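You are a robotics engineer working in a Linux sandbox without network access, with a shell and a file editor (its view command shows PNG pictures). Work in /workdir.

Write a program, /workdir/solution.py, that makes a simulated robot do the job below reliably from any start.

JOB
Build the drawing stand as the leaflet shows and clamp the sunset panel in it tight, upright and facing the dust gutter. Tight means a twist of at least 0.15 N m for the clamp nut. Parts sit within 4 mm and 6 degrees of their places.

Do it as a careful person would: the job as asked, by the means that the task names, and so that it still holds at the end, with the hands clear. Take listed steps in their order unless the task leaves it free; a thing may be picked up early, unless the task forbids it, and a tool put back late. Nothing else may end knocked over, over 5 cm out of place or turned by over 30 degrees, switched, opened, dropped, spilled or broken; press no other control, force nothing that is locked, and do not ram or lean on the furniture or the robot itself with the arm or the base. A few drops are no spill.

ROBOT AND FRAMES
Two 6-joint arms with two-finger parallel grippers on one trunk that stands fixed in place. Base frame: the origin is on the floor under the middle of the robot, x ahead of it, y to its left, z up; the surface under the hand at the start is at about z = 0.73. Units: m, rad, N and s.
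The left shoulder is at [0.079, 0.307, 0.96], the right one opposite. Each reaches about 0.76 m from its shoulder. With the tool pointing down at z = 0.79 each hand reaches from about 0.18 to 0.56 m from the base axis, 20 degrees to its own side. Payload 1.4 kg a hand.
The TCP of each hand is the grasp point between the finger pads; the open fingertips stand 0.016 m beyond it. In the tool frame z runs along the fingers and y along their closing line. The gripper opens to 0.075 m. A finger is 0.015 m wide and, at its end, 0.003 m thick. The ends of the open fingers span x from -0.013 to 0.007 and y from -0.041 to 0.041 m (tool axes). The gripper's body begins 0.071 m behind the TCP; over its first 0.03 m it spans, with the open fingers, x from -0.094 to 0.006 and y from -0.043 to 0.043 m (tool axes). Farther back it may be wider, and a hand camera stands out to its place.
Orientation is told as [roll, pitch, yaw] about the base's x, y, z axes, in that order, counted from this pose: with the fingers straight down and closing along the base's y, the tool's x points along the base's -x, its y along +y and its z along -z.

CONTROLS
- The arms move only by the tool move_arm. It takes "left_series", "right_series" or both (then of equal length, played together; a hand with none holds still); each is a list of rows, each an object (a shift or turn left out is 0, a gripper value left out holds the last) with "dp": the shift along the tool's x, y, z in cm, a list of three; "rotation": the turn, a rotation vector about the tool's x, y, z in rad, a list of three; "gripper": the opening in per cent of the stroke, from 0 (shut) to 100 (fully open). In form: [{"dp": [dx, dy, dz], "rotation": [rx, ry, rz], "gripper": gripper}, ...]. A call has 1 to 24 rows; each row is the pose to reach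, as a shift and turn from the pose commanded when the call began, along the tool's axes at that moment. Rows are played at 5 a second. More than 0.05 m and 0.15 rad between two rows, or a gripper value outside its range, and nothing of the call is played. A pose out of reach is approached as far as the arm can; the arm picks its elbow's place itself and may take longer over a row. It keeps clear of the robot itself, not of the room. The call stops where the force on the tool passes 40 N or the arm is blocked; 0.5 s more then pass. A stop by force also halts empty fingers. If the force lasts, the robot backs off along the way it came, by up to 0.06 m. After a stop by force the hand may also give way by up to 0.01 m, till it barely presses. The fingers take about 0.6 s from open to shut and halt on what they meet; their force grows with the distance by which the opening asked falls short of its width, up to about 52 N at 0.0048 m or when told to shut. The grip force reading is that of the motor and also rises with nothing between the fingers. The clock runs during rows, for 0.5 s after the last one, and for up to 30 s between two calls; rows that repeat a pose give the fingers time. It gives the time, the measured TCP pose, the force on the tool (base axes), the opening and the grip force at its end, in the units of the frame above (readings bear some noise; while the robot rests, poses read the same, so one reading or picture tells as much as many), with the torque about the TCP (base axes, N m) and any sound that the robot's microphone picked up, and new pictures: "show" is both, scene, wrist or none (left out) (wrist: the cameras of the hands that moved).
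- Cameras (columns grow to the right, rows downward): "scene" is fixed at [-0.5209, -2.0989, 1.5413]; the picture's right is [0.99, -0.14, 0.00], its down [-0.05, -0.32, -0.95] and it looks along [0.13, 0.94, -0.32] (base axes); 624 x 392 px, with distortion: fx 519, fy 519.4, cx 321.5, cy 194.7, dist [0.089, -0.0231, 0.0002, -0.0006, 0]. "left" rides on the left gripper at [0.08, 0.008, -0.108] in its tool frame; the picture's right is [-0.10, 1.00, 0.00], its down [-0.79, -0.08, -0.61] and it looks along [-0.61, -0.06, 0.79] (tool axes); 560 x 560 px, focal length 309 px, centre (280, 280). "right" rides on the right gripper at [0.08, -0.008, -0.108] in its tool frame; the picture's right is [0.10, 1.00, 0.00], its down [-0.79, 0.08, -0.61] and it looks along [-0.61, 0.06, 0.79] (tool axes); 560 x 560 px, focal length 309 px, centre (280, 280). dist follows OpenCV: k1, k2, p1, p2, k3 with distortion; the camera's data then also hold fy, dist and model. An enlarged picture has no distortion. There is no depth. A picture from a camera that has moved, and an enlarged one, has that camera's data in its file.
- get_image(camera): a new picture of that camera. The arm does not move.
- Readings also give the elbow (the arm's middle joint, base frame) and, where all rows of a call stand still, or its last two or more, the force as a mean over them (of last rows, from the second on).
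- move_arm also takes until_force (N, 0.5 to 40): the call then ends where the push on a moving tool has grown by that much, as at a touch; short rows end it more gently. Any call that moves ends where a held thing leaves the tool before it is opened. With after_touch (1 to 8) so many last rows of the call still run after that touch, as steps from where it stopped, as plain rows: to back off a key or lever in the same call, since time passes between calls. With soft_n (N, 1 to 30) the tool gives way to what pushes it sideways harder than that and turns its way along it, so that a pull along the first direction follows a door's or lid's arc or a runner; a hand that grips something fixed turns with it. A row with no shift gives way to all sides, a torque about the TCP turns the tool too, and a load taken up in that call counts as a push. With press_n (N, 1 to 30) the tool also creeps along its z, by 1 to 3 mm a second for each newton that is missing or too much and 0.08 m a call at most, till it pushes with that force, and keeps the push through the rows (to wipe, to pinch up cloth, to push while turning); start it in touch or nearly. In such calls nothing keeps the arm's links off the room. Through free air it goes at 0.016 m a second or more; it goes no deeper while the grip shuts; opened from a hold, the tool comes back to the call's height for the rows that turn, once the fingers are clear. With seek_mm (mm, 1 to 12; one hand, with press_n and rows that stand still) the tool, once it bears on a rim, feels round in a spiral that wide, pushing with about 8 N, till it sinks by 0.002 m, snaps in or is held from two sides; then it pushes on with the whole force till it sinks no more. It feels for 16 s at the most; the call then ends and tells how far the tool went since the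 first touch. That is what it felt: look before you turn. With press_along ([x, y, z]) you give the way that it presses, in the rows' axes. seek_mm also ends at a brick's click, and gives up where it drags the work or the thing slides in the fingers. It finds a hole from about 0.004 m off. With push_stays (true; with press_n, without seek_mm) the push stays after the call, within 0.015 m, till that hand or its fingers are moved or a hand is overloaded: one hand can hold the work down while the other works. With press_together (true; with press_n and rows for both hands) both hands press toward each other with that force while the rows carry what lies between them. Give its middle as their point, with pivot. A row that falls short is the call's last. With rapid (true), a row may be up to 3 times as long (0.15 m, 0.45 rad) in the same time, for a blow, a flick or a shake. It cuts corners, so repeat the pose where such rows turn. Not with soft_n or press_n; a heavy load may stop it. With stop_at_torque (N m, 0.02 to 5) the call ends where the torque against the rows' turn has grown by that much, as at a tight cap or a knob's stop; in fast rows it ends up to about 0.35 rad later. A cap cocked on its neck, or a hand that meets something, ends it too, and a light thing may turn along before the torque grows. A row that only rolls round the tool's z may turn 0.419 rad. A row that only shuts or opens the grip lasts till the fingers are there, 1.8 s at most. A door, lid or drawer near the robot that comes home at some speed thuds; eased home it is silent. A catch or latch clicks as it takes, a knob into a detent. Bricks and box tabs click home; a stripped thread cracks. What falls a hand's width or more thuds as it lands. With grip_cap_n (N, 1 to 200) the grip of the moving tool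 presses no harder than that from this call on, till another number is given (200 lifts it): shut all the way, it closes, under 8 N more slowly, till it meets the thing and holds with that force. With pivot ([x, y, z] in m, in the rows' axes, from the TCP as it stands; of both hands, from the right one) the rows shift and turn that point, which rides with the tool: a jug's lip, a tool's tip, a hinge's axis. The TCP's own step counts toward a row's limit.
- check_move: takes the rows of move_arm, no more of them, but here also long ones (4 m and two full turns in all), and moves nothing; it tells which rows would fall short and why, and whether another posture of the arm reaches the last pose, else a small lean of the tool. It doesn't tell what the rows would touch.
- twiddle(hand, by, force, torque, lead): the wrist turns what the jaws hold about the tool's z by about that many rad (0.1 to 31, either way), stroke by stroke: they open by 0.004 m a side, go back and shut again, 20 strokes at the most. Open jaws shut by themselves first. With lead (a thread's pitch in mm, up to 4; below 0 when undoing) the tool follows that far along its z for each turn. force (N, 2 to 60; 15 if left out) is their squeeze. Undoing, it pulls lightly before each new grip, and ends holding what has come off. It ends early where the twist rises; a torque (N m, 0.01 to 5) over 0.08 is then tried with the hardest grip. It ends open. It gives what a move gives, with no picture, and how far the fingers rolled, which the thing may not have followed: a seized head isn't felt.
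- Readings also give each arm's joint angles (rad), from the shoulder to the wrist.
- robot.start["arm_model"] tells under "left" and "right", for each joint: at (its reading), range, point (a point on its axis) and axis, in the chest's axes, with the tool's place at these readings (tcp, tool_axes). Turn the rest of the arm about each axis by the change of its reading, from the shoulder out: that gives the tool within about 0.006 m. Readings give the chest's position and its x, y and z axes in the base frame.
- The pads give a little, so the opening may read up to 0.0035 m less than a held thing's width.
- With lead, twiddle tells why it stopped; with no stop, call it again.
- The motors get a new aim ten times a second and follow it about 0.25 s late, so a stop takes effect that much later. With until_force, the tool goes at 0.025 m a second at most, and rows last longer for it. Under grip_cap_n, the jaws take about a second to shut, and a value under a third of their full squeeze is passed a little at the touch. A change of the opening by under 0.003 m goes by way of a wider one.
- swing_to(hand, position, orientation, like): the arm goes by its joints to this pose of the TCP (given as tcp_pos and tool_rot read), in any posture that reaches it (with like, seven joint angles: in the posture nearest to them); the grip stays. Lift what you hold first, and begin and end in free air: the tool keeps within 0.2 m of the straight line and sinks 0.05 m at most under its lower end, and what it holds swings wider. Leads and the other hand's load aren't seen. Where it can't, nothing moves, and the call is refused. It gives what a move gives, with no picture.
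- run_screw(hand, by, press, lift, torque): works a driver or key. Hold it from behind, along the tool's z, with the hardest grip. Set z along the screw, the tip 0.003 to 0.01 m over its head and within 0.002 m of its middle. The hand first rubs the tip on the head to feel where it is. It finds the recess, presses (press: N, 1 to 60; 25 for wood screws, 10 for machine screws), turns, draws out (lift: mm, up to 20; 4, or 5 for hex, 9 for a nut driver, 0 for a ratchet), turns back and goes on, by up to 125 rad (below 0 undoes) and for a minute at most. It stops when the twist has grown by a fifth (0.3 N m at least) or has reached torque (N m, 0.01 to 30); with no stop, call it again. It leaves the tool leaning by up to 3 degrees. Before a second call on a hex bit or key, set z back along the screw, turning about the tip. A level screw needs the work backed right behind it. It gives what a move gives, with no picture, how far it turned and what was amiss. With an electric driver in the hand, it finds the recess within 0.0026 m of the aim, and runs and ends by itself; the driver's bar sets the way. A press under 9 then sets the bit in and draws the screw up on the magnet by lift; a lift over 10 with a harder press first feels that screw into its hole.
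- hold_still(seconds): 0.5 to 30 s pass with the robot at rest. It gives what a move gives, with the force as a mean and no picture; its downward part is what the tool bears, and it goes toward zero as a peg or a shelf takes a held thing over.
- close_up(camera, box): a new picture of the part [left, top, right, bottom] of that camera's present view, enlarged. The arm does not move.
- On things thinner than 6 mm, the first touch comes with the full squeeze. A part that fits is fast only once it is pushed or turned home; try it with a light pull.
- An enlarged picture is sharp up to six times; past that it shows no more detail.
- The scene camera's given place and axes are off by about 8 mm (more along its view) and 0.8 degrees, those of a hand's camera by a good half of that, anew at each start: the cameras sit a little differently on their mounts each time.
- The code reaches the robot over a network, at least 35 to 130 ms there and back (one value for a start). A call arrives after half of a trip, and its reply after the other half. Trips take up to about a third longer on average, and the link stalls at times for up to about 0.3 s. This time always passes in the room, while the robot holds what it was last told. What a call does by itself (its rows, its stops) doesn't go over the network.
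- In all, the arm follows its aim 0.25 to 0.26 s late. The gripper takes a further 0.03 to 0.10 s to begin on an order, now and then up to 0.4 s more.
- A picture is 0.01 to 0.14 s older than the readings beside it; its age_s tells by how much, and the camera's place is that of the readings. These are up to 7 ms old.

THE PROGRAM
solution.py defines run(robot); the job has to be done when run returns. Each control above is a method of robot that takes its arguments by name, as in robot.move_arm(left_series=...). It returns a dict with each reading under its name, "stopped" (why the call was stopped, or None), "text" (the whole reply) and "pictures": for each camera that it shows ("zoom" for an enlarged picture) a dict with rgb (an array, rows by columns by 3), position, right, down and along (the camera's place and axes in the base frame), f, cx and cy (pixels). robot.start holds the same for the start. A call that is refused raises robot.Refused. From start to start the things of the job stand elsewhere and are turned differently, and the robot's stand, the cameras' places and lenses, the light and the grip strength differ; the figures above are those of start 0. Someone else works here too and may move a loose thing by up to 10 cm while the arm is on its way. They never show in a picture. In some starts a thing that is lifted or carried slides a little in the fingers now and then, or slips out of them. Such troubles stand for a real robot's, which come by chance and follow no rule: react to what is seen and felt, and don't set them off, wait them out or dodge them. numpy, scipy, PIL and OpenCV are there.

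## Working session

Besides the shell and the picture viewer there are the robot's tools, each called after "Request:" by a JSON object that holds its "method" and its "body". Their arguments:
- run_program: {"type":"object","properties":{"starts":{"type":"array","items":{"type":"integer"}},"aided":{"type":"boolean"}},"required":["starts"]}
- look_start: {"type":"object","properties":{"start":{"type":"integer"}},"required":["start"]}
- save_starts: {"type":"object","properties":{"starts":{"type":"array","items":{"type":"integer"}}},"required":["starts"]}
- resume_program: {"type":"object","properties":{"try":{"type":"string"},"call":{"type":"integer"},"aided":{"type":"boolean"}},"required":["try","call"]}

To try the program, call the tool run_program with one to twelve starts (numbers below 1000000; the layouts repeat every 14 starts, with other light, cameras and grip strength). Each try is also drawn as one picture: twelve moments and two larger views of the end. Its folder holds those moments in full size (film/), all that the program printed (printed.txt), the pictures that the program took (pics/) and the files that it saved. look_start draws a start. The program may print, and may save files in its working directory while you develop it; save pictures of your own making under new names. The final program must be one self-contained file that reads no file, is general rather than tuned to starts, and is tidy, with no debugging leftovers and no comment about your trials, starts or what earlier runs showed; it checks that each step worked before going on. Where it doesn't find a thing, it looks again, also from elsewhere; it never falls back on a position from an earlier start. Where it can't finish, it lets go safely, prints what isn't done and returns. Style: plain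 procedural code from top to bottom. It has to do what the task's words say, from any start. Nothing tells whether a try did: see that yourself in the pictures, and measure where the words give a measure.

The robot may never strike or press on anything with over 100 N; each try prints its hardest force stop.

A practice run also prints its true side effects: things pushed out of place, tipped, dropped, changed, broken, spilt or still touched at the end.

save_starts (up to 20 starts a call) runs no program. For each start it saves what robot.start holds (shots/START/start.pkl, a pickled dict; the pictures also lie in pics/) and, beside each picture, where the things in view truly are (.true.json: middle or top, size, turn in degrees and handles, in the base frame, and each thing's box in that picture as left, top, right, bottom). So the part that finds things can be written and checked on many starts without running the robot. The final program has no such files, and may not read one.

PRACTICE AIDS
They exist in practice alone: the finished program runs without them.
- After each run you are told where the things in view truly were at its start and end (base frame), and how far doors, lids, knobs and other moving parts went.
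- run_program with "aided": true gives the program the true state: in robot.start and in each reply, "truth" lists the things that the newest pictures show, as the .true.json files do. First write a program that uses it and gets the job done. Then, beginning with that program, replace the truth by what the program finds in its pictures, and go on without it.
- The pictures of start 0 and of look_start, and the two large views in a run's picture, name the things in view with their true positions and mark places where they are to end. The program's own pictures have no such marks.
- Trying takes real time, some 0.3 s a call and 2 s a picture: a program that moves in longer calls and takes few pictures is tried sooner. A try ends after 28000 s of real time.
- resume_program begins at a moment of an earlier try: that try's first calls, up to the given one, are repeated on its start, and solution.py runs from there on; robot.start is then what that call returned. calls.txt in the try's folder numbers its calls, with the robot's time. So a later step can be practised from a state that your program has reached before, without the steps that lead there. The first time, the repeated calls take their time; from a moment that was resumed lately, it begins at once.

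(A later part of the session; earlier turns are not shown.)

View /workdir/tmp/a.png

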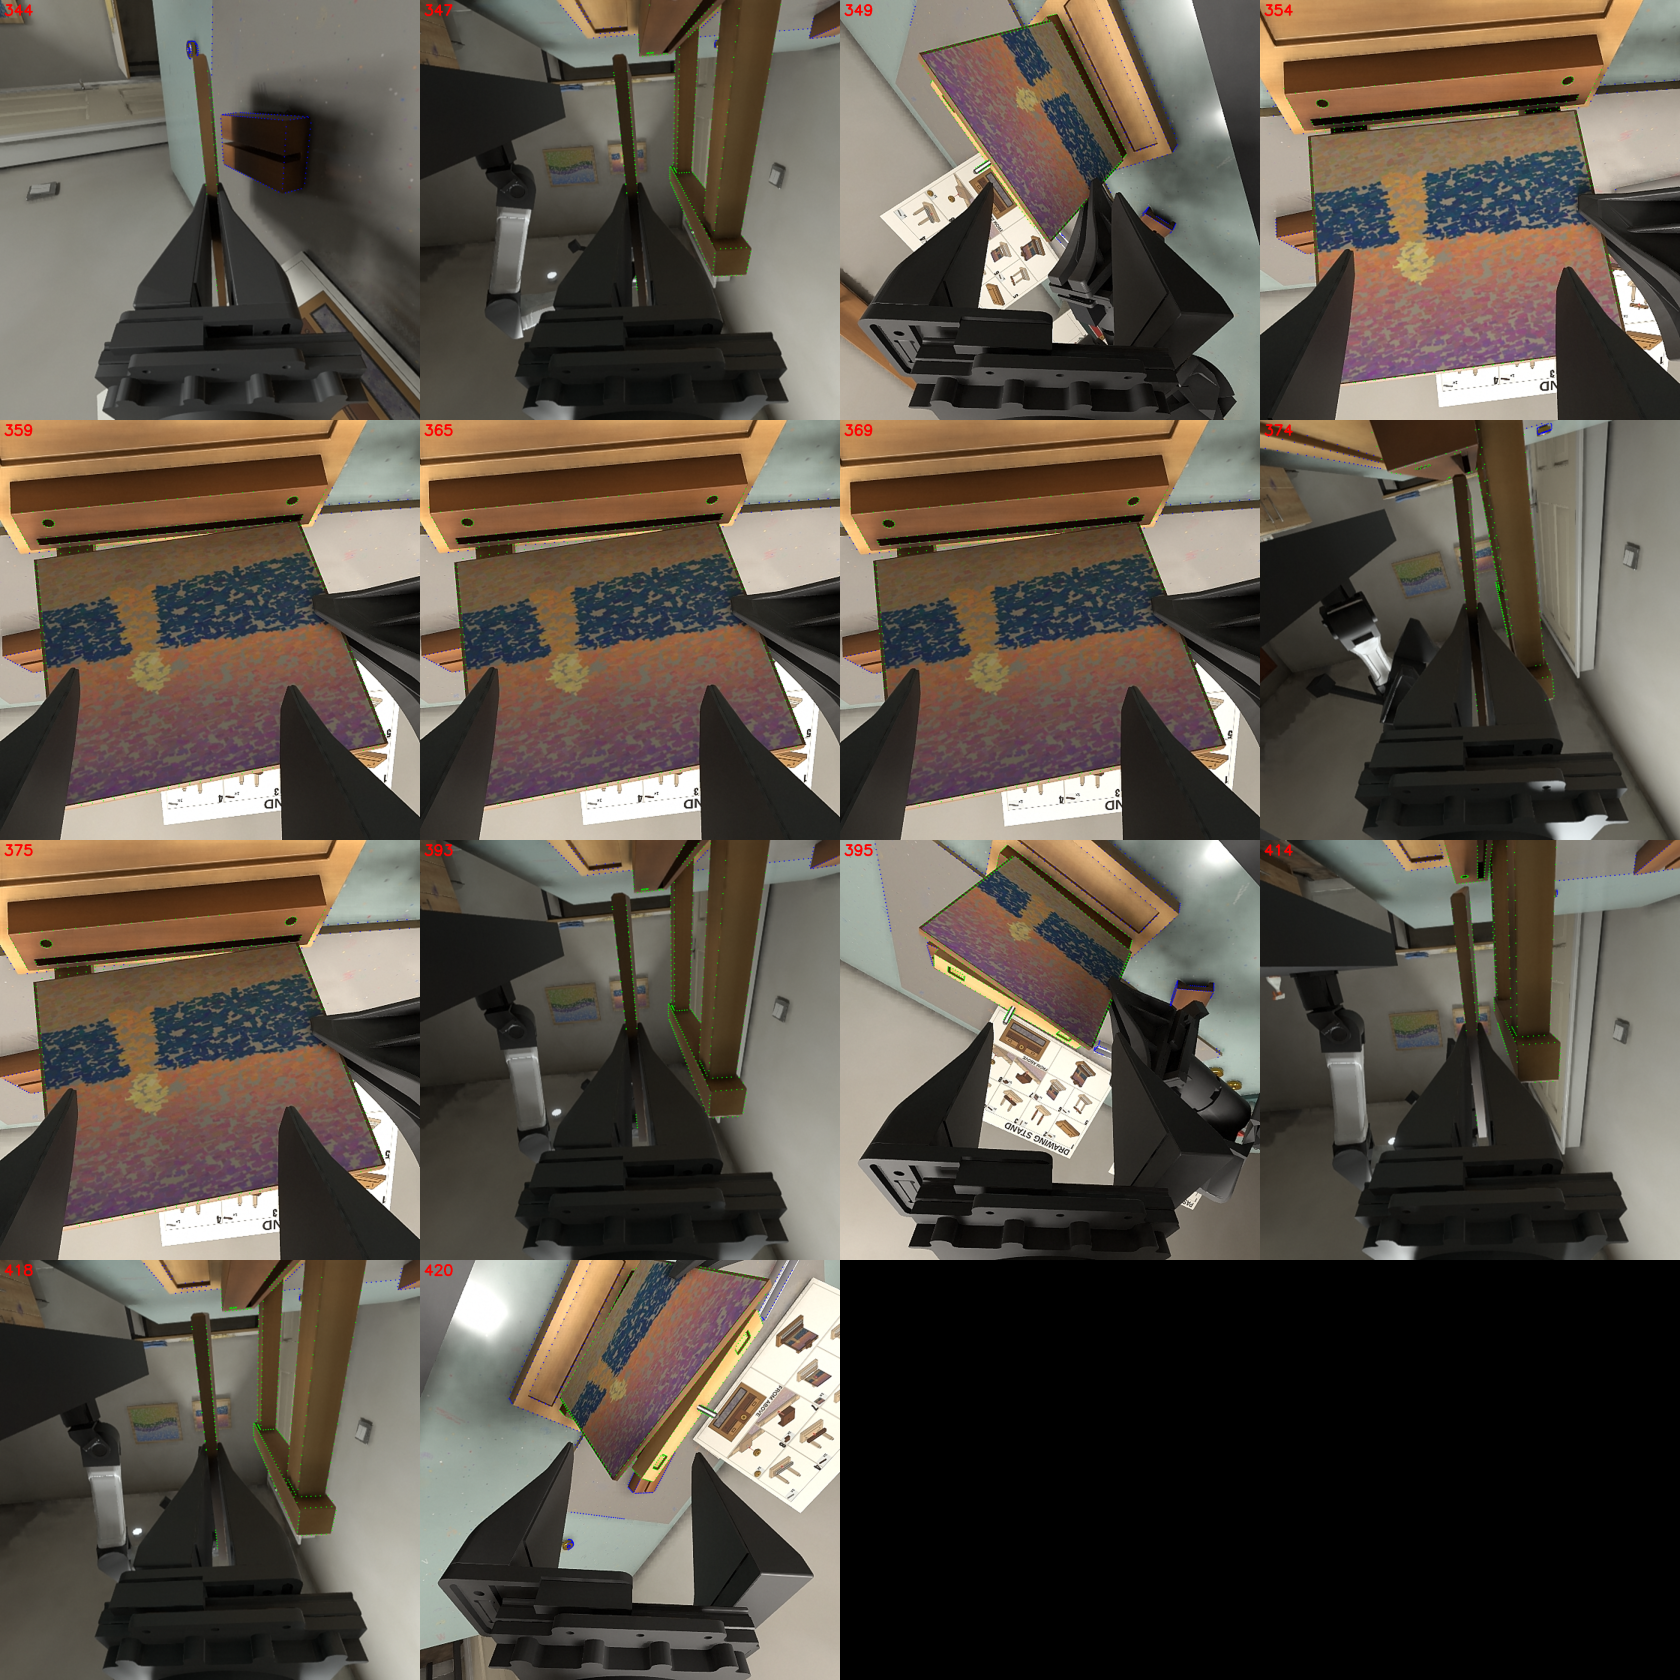

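```bash
cd /workdir; ls; ls src dev; wc -l src/*; cat mk.sh
```

```text
chk.sh
dev
mk.sh
pics
runs
shots
sm.sh
solution.py
src
start0
tmp
dev:
c1.py
c2.py
c3.py
c4.py
c5.py
c6.py
cal2.py
common.py
crop.py
e1.py
e2.py
e3.py
e4.py
e5.py
e6.py
e7.py
ed.py
harness.py
kin.py
lg.py
lib0.py
lim.py
maps.py
models0.py
mont.py
ov.py
pm.py
seats.py
st.py
t1.py
t_75.py
t_abs.py
t_alike.py
t_board.py
t_carry.py
t_col.py
t_col2.py
t_dr.py
t_dr2.py
t_find.py
t_gamma.py
t_gut.py
t_l2.py
t_lo.py
t_off.py
t_pan2.py
t_panel.py
t_park.py
t_plan.py
t_plan3.py
t_pp.py
t_rel.py
t_res.py
t_sc.py
t_see.py
t_seq.py
t_sur.py
t_sv.py
t_sv2.py
t_tmp.py
t_track.py
t_tum.py
t_w.py
t_way.py
vis0.py
x.py
y.py

src:
p1_frames.py
p2_models.py
p3_filter.py
p4_edges.py
p5_motion.py
p6_look.py
p6z_find.py
p7_grasp.py
p7z_topple.py
p8_build.py
p9_fit.py
q1_nut.py
q2_job.py
   190 src/p1_frames.py
   148 src/p2_models.py
   142 src/p3_filter.py
   204 src/p4_edges.py
   333 src/p5_motion.py
   126 src/p6_look.py
   321 src/p6z_find.py
   316 src/p7_grasp.py
   100 src/p7z_topple.py
   156 src/p8_build.py
   296 src/p9_fit.py
    70 src/q1_nut.py
    60 src/q2_job.py
  2462 total
#!/bin/bash
# mk.sh            -> final solution;  mk.sh exp.py -> with the dev harness and that experiment
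cd /workdir; export LC_ALL=C
if [ -z "$1" ]; then cat src/[pq][0-9]*.py > solution.py; else cat src/[pq][0-9]*.py dev/harness.py "$1" > solution.py; fi
python -c "import ast;ast.parse(open('/workdir/solution.py').read())"
```

```bash
cd /workdir; cat src/p1_frames.py src/p2_models.py
```

```text
"""Build the drawing stand and clamp the sunset panel in it.

The hand cameras find the parts by their outlines and follow them by their edges. One Kalman filter holds the
places of all parts and the errors of both arms, so each picture also calibrates the arm that took it.
Poses are 4 x 4 matrices, small motions are twists (shift, then rotation vector), lengths are metres.
"""
import itertools
import math
from types import SimpleNamespace

import cv2
import numpy as np
from scipy.sparse.csgraph import dijkstra
from scipy.spatial.transform import Rotation

PI = math.pi
MM = 1e-3
TABLE_Z = 0.73
BOARD_Z = 0.739
X, Y, Z = 0, 1, 2
inv = np.linalg.inv
norm = np.linalg.norm


class Failed(Exception):
    """A step did not work out."""


# ---------------------------------------------------------------- frames

def frame(position=(0, 0, 0), rotation=np.eye(3)):
    position = np.asarray(position, float)
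    T = np.zeros(np.broadcast_shapes(position.shape[:-1], rotation.shape[:-2]) + (4, 4))
    T[..., :3, :3], T[..., :3, 3], T[..., 3, 3] = rotation, position, 1
    return T


def shift(x=0.0, y=0.0, z=0.0):
    return frame(np.stack(np.broadcast_arrays(x, y, z), -1))


def turn(axis, angle):
    T = np.tile(np.eye(4), np.shape(angle) + (1, 1))
    i, j = (axis + 1) % 3, (axis + 2) % 3
    T[..., i, i] = T[..., j, j] = np.cos(angle)
    T[..., j, i] = np.sin(angle)
    T[..., i, j] = -T[..., j, i]
    return T


def twist(x):
    x = np.array(x, float)
    return frame(x[..., :3], Rotation.from_rotvec(x[..., 3:]).as_matrix())


def untwist(T):
    return np.concatenate([T[..., :3, 3], Rotation.from_matrix(T[..., :3, :3]).as_rotvec()], -1)


def adjoint(T):
    """The matrix that takes a twist from the frame T to the frame in which T is given."""
    R = T[:3, :3]
    return np.block([[R, np.cross(T[:3, 3], R.T).T], [np.zeros((3, 3)), R]])


def apply(T, points):
    return points @ np.swapaxes(T[..., :3, :3], -1, -2) + T[..., None, :3, 3]


def heading(T):
    return math.atan2(T[1, 0], T[0, 0])


def wrap(angle):
    return (angle + PI) % (2 * PI) - PI


def displaced(T, x):
    """A pose shifted, and turned about its own origin, by a twist in the room's axes."""
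    return frame(T[..., :3, 3] + x[..., :3], (twist(x) @ T)[..., :3, :3])


def between(A, B, count):
    """Poses on the straight way from A (left out) to B."""
    return A @ twist(np.arange(1, count + 1)[:, None] / count * untwist(inv(A) @ B))


# ---------------------------------------------------------------- arms

DOWN = turn(Y, PI)
JOINT_AXES = (Z, Y, Y, Y, Z, X)
LINKS = (shift(), shift(0.02), shift(z=0.264), shift(0.245, 0, 0.06), shift(0.074), shift())
FLANGE = shift(0.1663, 0, -0.044) @ turn(Y, PI / 2)
JOINT_LOW = np.array([-2.0, -1.536, -1.536, -1.536, -1.536, -2.059])
JOINT_HIGH = np.array([2.0, 2.059, 1.483, 1.536, 1.536, 2.059])
LINK_MASSES = ((1, 1.4, (0, 0, 0.13)), (2, 1.0, (0.12, 0, 0.05)), (3, 0.47, (0.06, 0, 0)),
               (4, 0.4, (0.02, 0, 0)), (5, 0.6, (0.08, 0, -0.02)))
JOINT_GIVE = np.array([0, 0.8, 0.4, 5.5, 7, 0]) * 1e-3
JOINT_SLACK = np.array([0, 0.6, 0.6, 1.6, 1.7, 0]) * 1e-3


def chain(root, angles):
    """Frames of the six links and, last, of the tool."""
    frames = [root]
    for j in range(6):
        frames.append(frames[-1] @ LINKS[j] @ turn(JOINT_AXES[j], angles[..., j]))
    return frames[1:] + [frames[-1] @ FLANGE]


def solve_chain(root, T):
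    """Joint angles for tool poses, and how much farther the wrist could go from the shoulder, or towards its upright axis."""
    T = inv(root) @ T @ inv(FLANGE)
    x, y, z = T[..., 0, 3], T[..., 1, 3], T[..., 2, 3]
    swing = np.arctan2(y, x)
    M = turn(Z, -swing) @ T
    pitch = np.arctan2(-M[..., 2, 0], M[..., 0, 0])
    out, up = np.hypot(x, y) - 0.02 - 0.074 * np.cos(pitch), z + 0.074 * np.sin(pitch)
    span, upper, fore = np.hypot(out, up), 0.264, math.hypot(0.245, 0.06)
    bend = np.arccos(np.clip((span ** 2 - upper ** 2 - fore ** 2) / (2 * upper * fore), -1, 1))
    shoulder = np.arctan2(out, up) - np.arctan2(fore * np.sin(bend), upper + fore * np.cos(bend))
    elbow = bend - math.atan2(0.245, 0.06)
    angles = [swing, shoulder, elbow, pitch - shoulder - elbow, np.arcsin(np.clip(M[..., 1, 0], -1, 1)),
              np.arctan2(-M[..., 1, 2], M[..., 1, 1])]
    return np.stack(angles, -1), np.minimum(upper + fore - span, np.hypot(x, y) - 0.05)


def joint_effects(frames):
    """How each joint (column) shifts and turns the tool."""
    axes = np.stack([F[..., :3, axis] for F, axis in zip(frames, JOINT_AXES)], -1)
    levers = np.stack([(frames[6] - F)[..., :3, 3] for F in frames[:6]], -1)
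    return np.concatenate([np.cross(axes, levers, axis=-2), axes], -2)


# The arms are trimmed so that, in one posture, errors of the joints' zeros turn the tool but do not shift it.
TRIM = -joint_effects(chain(np.eye(4), solve_chain(np.eye(4), shift(0.34, 0, 0.01) @ DOWN)[0]))[:3]


def zero_effects(frames):
    """How far the joints truly turn for an error of each joint's zero (column), with the trim."""
    J = joint_effects(frames)
    transposed = np.swapaxes(J, -1, -2)
    return np.eye(6) + np.linalg.solve(transposed @ J + 1e-4 * np.eye(6), transposed[..., :3]) @ TRIM


def sag(frames):
    """How far the arm's weight bends each joint beyond its reading."""
    torque = np.zeros(frames[6].shape[:-2] + (6,))
    for link, mass, middle in LINK_MASSES:
        at = frames[link][..., :3, :3] @ middle + frames[link][..., :3, 3]
        for j in range(link + 1):
            arm, axis = at - frames[j][..., :3, 3], frames[j][..., :3, JOINT_AXES[j]]
            torque[..., j] += 9.81 * mass * (axis[..., 1] * arm[..., 0] - axis[..., 0] * arm[..., 1])
    return torque * JOINT_GIVE + np.tanh(torque / 0.05) * JOINT_SLACK


def true_angles(hand, joints):
    frames = chain(np.eye(4), joints)
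    return joints + zero_effects(frames) @ hand.zero + hand.play + sag(frames)


def true_chain(hand, joints=None):
    """Where the links truly are at these joint readings."""
    return chain(hand.root, true_angles(hand, hand.joints if joints is None else joints))


def tool_pose(hand):
    return true_chain(hand)[6]


def camera_pose(hand):
    return tool_pose(hand) @ hand.mount


def reach(hand, T):
    """For tool poses: the true joint angles, roughly the readings that go with them, and the room left to the nearest limit."""
    angles, slack = solve_chain(hand.root, T)
    joints, read_slack = solve_chain(frame(TRIM @ hand.zero) @ hand.root, T)
    joints = joints - hand.zero
    rooms = [np.minimum(q - JOINT_LOW, JOINT_HIGH - q).min(-1) + beyond for q, beyond in ((joints, 0), (angles, 0.02))]
    return angles, joints, np.min([*rooms, 10 * slack - 0.01, 18 * read_slack - 8 * slack - 0.01], 0)


def joints_for(hand, T):
    """Joint readings at which the tool truly is at T, and the room left to the nearest limit."""
    angles, joints, room = reach(hand, T)
    for _ in range(5):
        joints = joints + 0.75 * np.clip(angles - true_angles(hand, joints), -0.08, 0.08)
    return joints, room


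# ---------------------------------------------------------------- shapes of the things (mm)
# An edge sample is a point, its edge's direction, for the outline of a round thing the signed radius, and a weight:
# the edges on which a thing stands blur into its shadow and count for little.

def line(a, b, count):
    a, b = np.array(a, float), np.array(b, float)
    t = np.arange(1, count + 1)[:, None] / (count + 1)
    return np.c_[a + t * (b - a), np.tile((b - a) / norm(b - a), (count, 1)), 0 * t, 0 * t + (0.15 if a[2] == b[2] == 0 else 1)]


def rectangle(x0, x1, y0, y1, z, nx, ny):
    return np.vstack([line((x0, y, z), (x1, y, z), nx) for y in (y0, y1)]
                     + [line((x, y0, z), (x, y1, z), ny) for x in (x0, x1)])


def cuboid(box, nx, ny, nz):
    return np.vstack([rectangle(*box[:4], z, nx, ny) for z in box[4:]]
                     + [line((x, y, box[4]), (x, y, box[5]), nz) for x in box[:2] for y in box[2:4]])


def circle(x, y, z, radius, count):
    a = np.arange(count) * 2 * PI / count
    return np.c_[x + radius * np.cos(a), y + radius * np.sin(a), z + 0 * a, -np.sin(a), np.cos(a), 0 * a, 0 * a, 1 + 0 * a]


def rod(x, y, z0, z1, radius, count):
    return np.vstack([line((x, y, z0), (x, y, z1), count) + [0, 0, 0, 0, 0, 0, r, 0] for r in (-radius, radius)])


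def carve(box, pockets):
    """Boxes that fill a box but for its pockets (x0, x1, y0, y1, floor)."""
    xs = sorted({*box[0:2], *(v for p in pockets for v in p[0:2])})
    ys = sorted({*box[2:4], *(v for p in pockets for v in p[2:4])})
    boxes = []
    for y0, y1 in zip(ys, ys[1:]):
        for x0, x1 in zip(xs, xs[1:]):
            top = min([box[5]] + [p[4] for p in pockets if p[0] <= x0 < p[1] and p[2] <= y0 < p[3]])
            if boxes and boxes[-1][1:] == [x0, y0, y1, box[4], top]:
                boxes[-1][1] = x1
            elif top > box[4]:
                boxes.append([x0, x1, y0, y1, box[4], top])
    return boxes


def shape(edges, boxes):
    boxes = np.array(boxes, float).reshape(-1, 3, 2) * MM
    return SimpleNamespace(edges=np.vstack(edges) * [MM, MM, MM, 1, 1, 1, MM, 1], boxes=boxes,
                           bounds=np.c_[boxes[:, :, 0].min(0), boxes[:, :, 1].max(0)])


def base_shape():
    body, recess = [-120, 120, -65, 65, 0, 30], [-101.2, 101.2, -53.2, -16.8, 25.5]
    mortises = [[x - 9.5, x + 9.5, 34.5, 45.5, 8] for x in (-70, 70)]
    edges = [cuboid(body, 30, 18, 5), rectangle(*recess[:4], 30, 24, 6), rectangle(*recess, 12, 3)]
    edges += [rectangle(*m[:4], 30, 7, 5) for m in mortises] + [rod(x, 5, 30, 40, 3, 4) for x in (-80, 80)]
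    return shape(edges, carve(body, mortises + [recess]) + [[x - 2, x + 2, 3, 7, 30, 44] for x in (-80, 80)])


def post_shape():
    body = [-12.85, 12.85, -8.9, 8.9, -75, 75]
    edges = [cuboid(body, 7, 5, 24)]
    for s in (-1, 1):
        edges += [line((x, y, 75 * s), (x, y, 93.5 * s), 5) for x in (-9, 9) for y in (-5, 5)]
        edges.append(rectangle(-7.5, 7.5, -3.5, 3.5, 95 * s, 5, 2))
    return shape(edges, [body, [-9, 9, -5, 5, -93.5, 93.5], [-7.5, 7.5, -3.5, 3.5, -95, 95]])


def ledge_shape():
    body, groove = [-100, 100, -18, 18, 0, 24], [-92.2, 92.2, 6.45, 13.55, 8.5]
    edges = [cuboid(body, 28, 8, 5), rectangle(*groove[:4], 24, 26, 2)]
    return shape(edges + [circle(x, -7, z, 3.6, 12) for x in (-80, 80) for z in (0, 24)], carve(body, [groove]))


def gutter_shape():
    body = [-99.5, 99.5, -16.5, 16.5, 0, 19.5]
    return shape([cuboid(body, 36, 8, 4), rectangle(-97.7, 97.7, -14.3, 14.3, 2, 14, 8)], carve(body, [[-98.5, 98.5, -15.5, 15.5, 2]]))


def rail_shape():
    body, mortises = [-95, 95, -11, 11, 0, 22], [[x - 9.5, x + 9.5, -5.5, 5.5, 0] for x in (-70, 70)]
    edges = [cuboid(body, 30, 6, 6), rod(0, 0, 22, 45, 3, 8)] + [rectangle(*m[:4], z, 6, 4) for m in mortises for z in (0, 22)]
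    return shape(edges, carve(body, mortises) + [[-2, 2, -2, 2, 22, 47]])


def panel_shape():
    body, picture_sides = [-90, 90, -3, 3, 0, 163], [line((x, -3, 1), (x, -3, 162), 30) for x in (-88.3, 88.3)]
    return shape([cuboid(body, 30, 0, 30)] + picture_sides, [body])


def clamp_shape():
    plate = [-25, 25, -26.5, 26.5, 12, 22]
    edges = [rectangle(*plate[:4], 22, 14, 14), rectangle(*plate[:4], 0, 14, 0), circle(0, 7.6, 22, 3.7, 14)]
    edges += [line((x, y, 0), (x, y, 22), 6) for x in plate[:2] for y in plate[2:4]]
    edges += [line((x, -10, 12), (x, 18, 12), 8) for x in plate[:2]]
    return shape(edges, [plate, [-25, 25, -26.5, -23.5, 0, 12], [-25, 25, 21.5, 26.5, 0, 12]])


def nut_shape():
    edges = [circle(0, 0, 14, 13.2, 24), circle(0, 0, 14, 4.2, 12), circle(0, 0, 4, 13.5, 24), circle(0, 0, 0, 9.2, 16),
             rod(0, 0, 4, 14, 13.7, 4)]
    corners = 12.8 * np.exp(1j * np.radians([15, 30, 45, 60, 75]))
    return shape(edges, [[-c.real, c.real, -c.imag, c.imag, 4, 14] for c in corners] + [[-8, 8, -4, 4, 0, 4], [-4, 4, -8, 8, 0, 4]])


def block_shape():
    body = [-70, 70, -35, 35, 0, 28]
    return shape([cuboid(body, 24, 12, 6)], carve(body, [[-70, 70, -3.5, 3.5, 8]]))


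def board_shape():
    """Only the near half of the drawing board is used; its frame lies in the middle of its front edge."""
    edges = [line((-370, 0, z), (370, 0, z), 80) for z in (0, 9)] + [line((x, 0, 9), (x, 260, 9), 30) for x in (-370, 370)]
    return shape(edges, [[-370, 370, 0, 490, 0, 9]])


FINGER_Z = np.array([16, 11, 5, -3, -11, -22, -35, -47, -60])
FINGER_BACK = np.interp(-FINGER_Z, [-16, -5, 37, 52], [-5, -15.5, -54, -94])
FINGER_THICK = np.interp(-FINGER_Z, [-16, -7, 0, 11, 47], [3, 4.4, 5.5, 7.5, 22])


def finger_edges(width):
    """The outline of both fingers as their camera sees it, in the tool's frame."""
    half, edges = width / 2 / MM, []
    for s in (-1, 1):
        edges += [line((5.3, s * (half + 4.4), 6.8), (5.5, s * (half + 7.45), -11.2), 8),
                  line((5.5, s * (half + 7.45), -11.2), (5.9, s * (half + 22.2), -47.2), 16),
                  line((6.7, s * (half + 0.5), 13.55), (6.7, s * (half + 2.5), 13.55), 4),
                  line((-15.45, s * half, 4.8), (-53.85, s * (half + 2.6), -37.2), 20)]
    return np.vstack(edges) * [MM, MM, MM, 1, 1, 1, MM, 1]


def gripper_boxes(width):
    half, boxes = width / 2 / MM, [[-94, 6, -60, 60, -88, -60]]
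    for k, s in itertools.product(range(1, len(FINGER_Z)), (-1, 1)):
        boxes.append([FINGER_BACK[k], 7, *sorted((s * half, s * (half + FINGER_THICK[k]))), FINGER_Z[k], FINGER_Z[k - 1]])
    return np.array(boxes).reshape(-1, 3, 2) * MM


SHAPES = {"base": base_shape(), "post 1": post_shape(), "post 2": post_shape(), "ledge": ledge_shape(),
          "gutter": gutter_shape(), "rail": rail_shape(), "panel": panel_shape(), "clamp": clamp_shape(),
          "nut": nut_shape(), "block": block_shape(), "board": board_shape()}
# The turns that leave a thing as it was, and how the things rest that do not lie on their underside.
SYMMETRIES = {kind: turn(Z, np.arange(count) * 2 * PI / count) for kind, count in
              dict(base=1, ledge=1, gutter=2, rail=2, panel=1, clamp=1, nut=24, block=2, board=1).items()}
SYMMETRIES["post"] = np.array([np.eye(4), turn(X, PI), turn(Y, PI), turn(Z, PI)])
RESTING = {"post": shift(z=0.009) @ turn(X, PI / 2), "panel": shift(z=0.008)}
```

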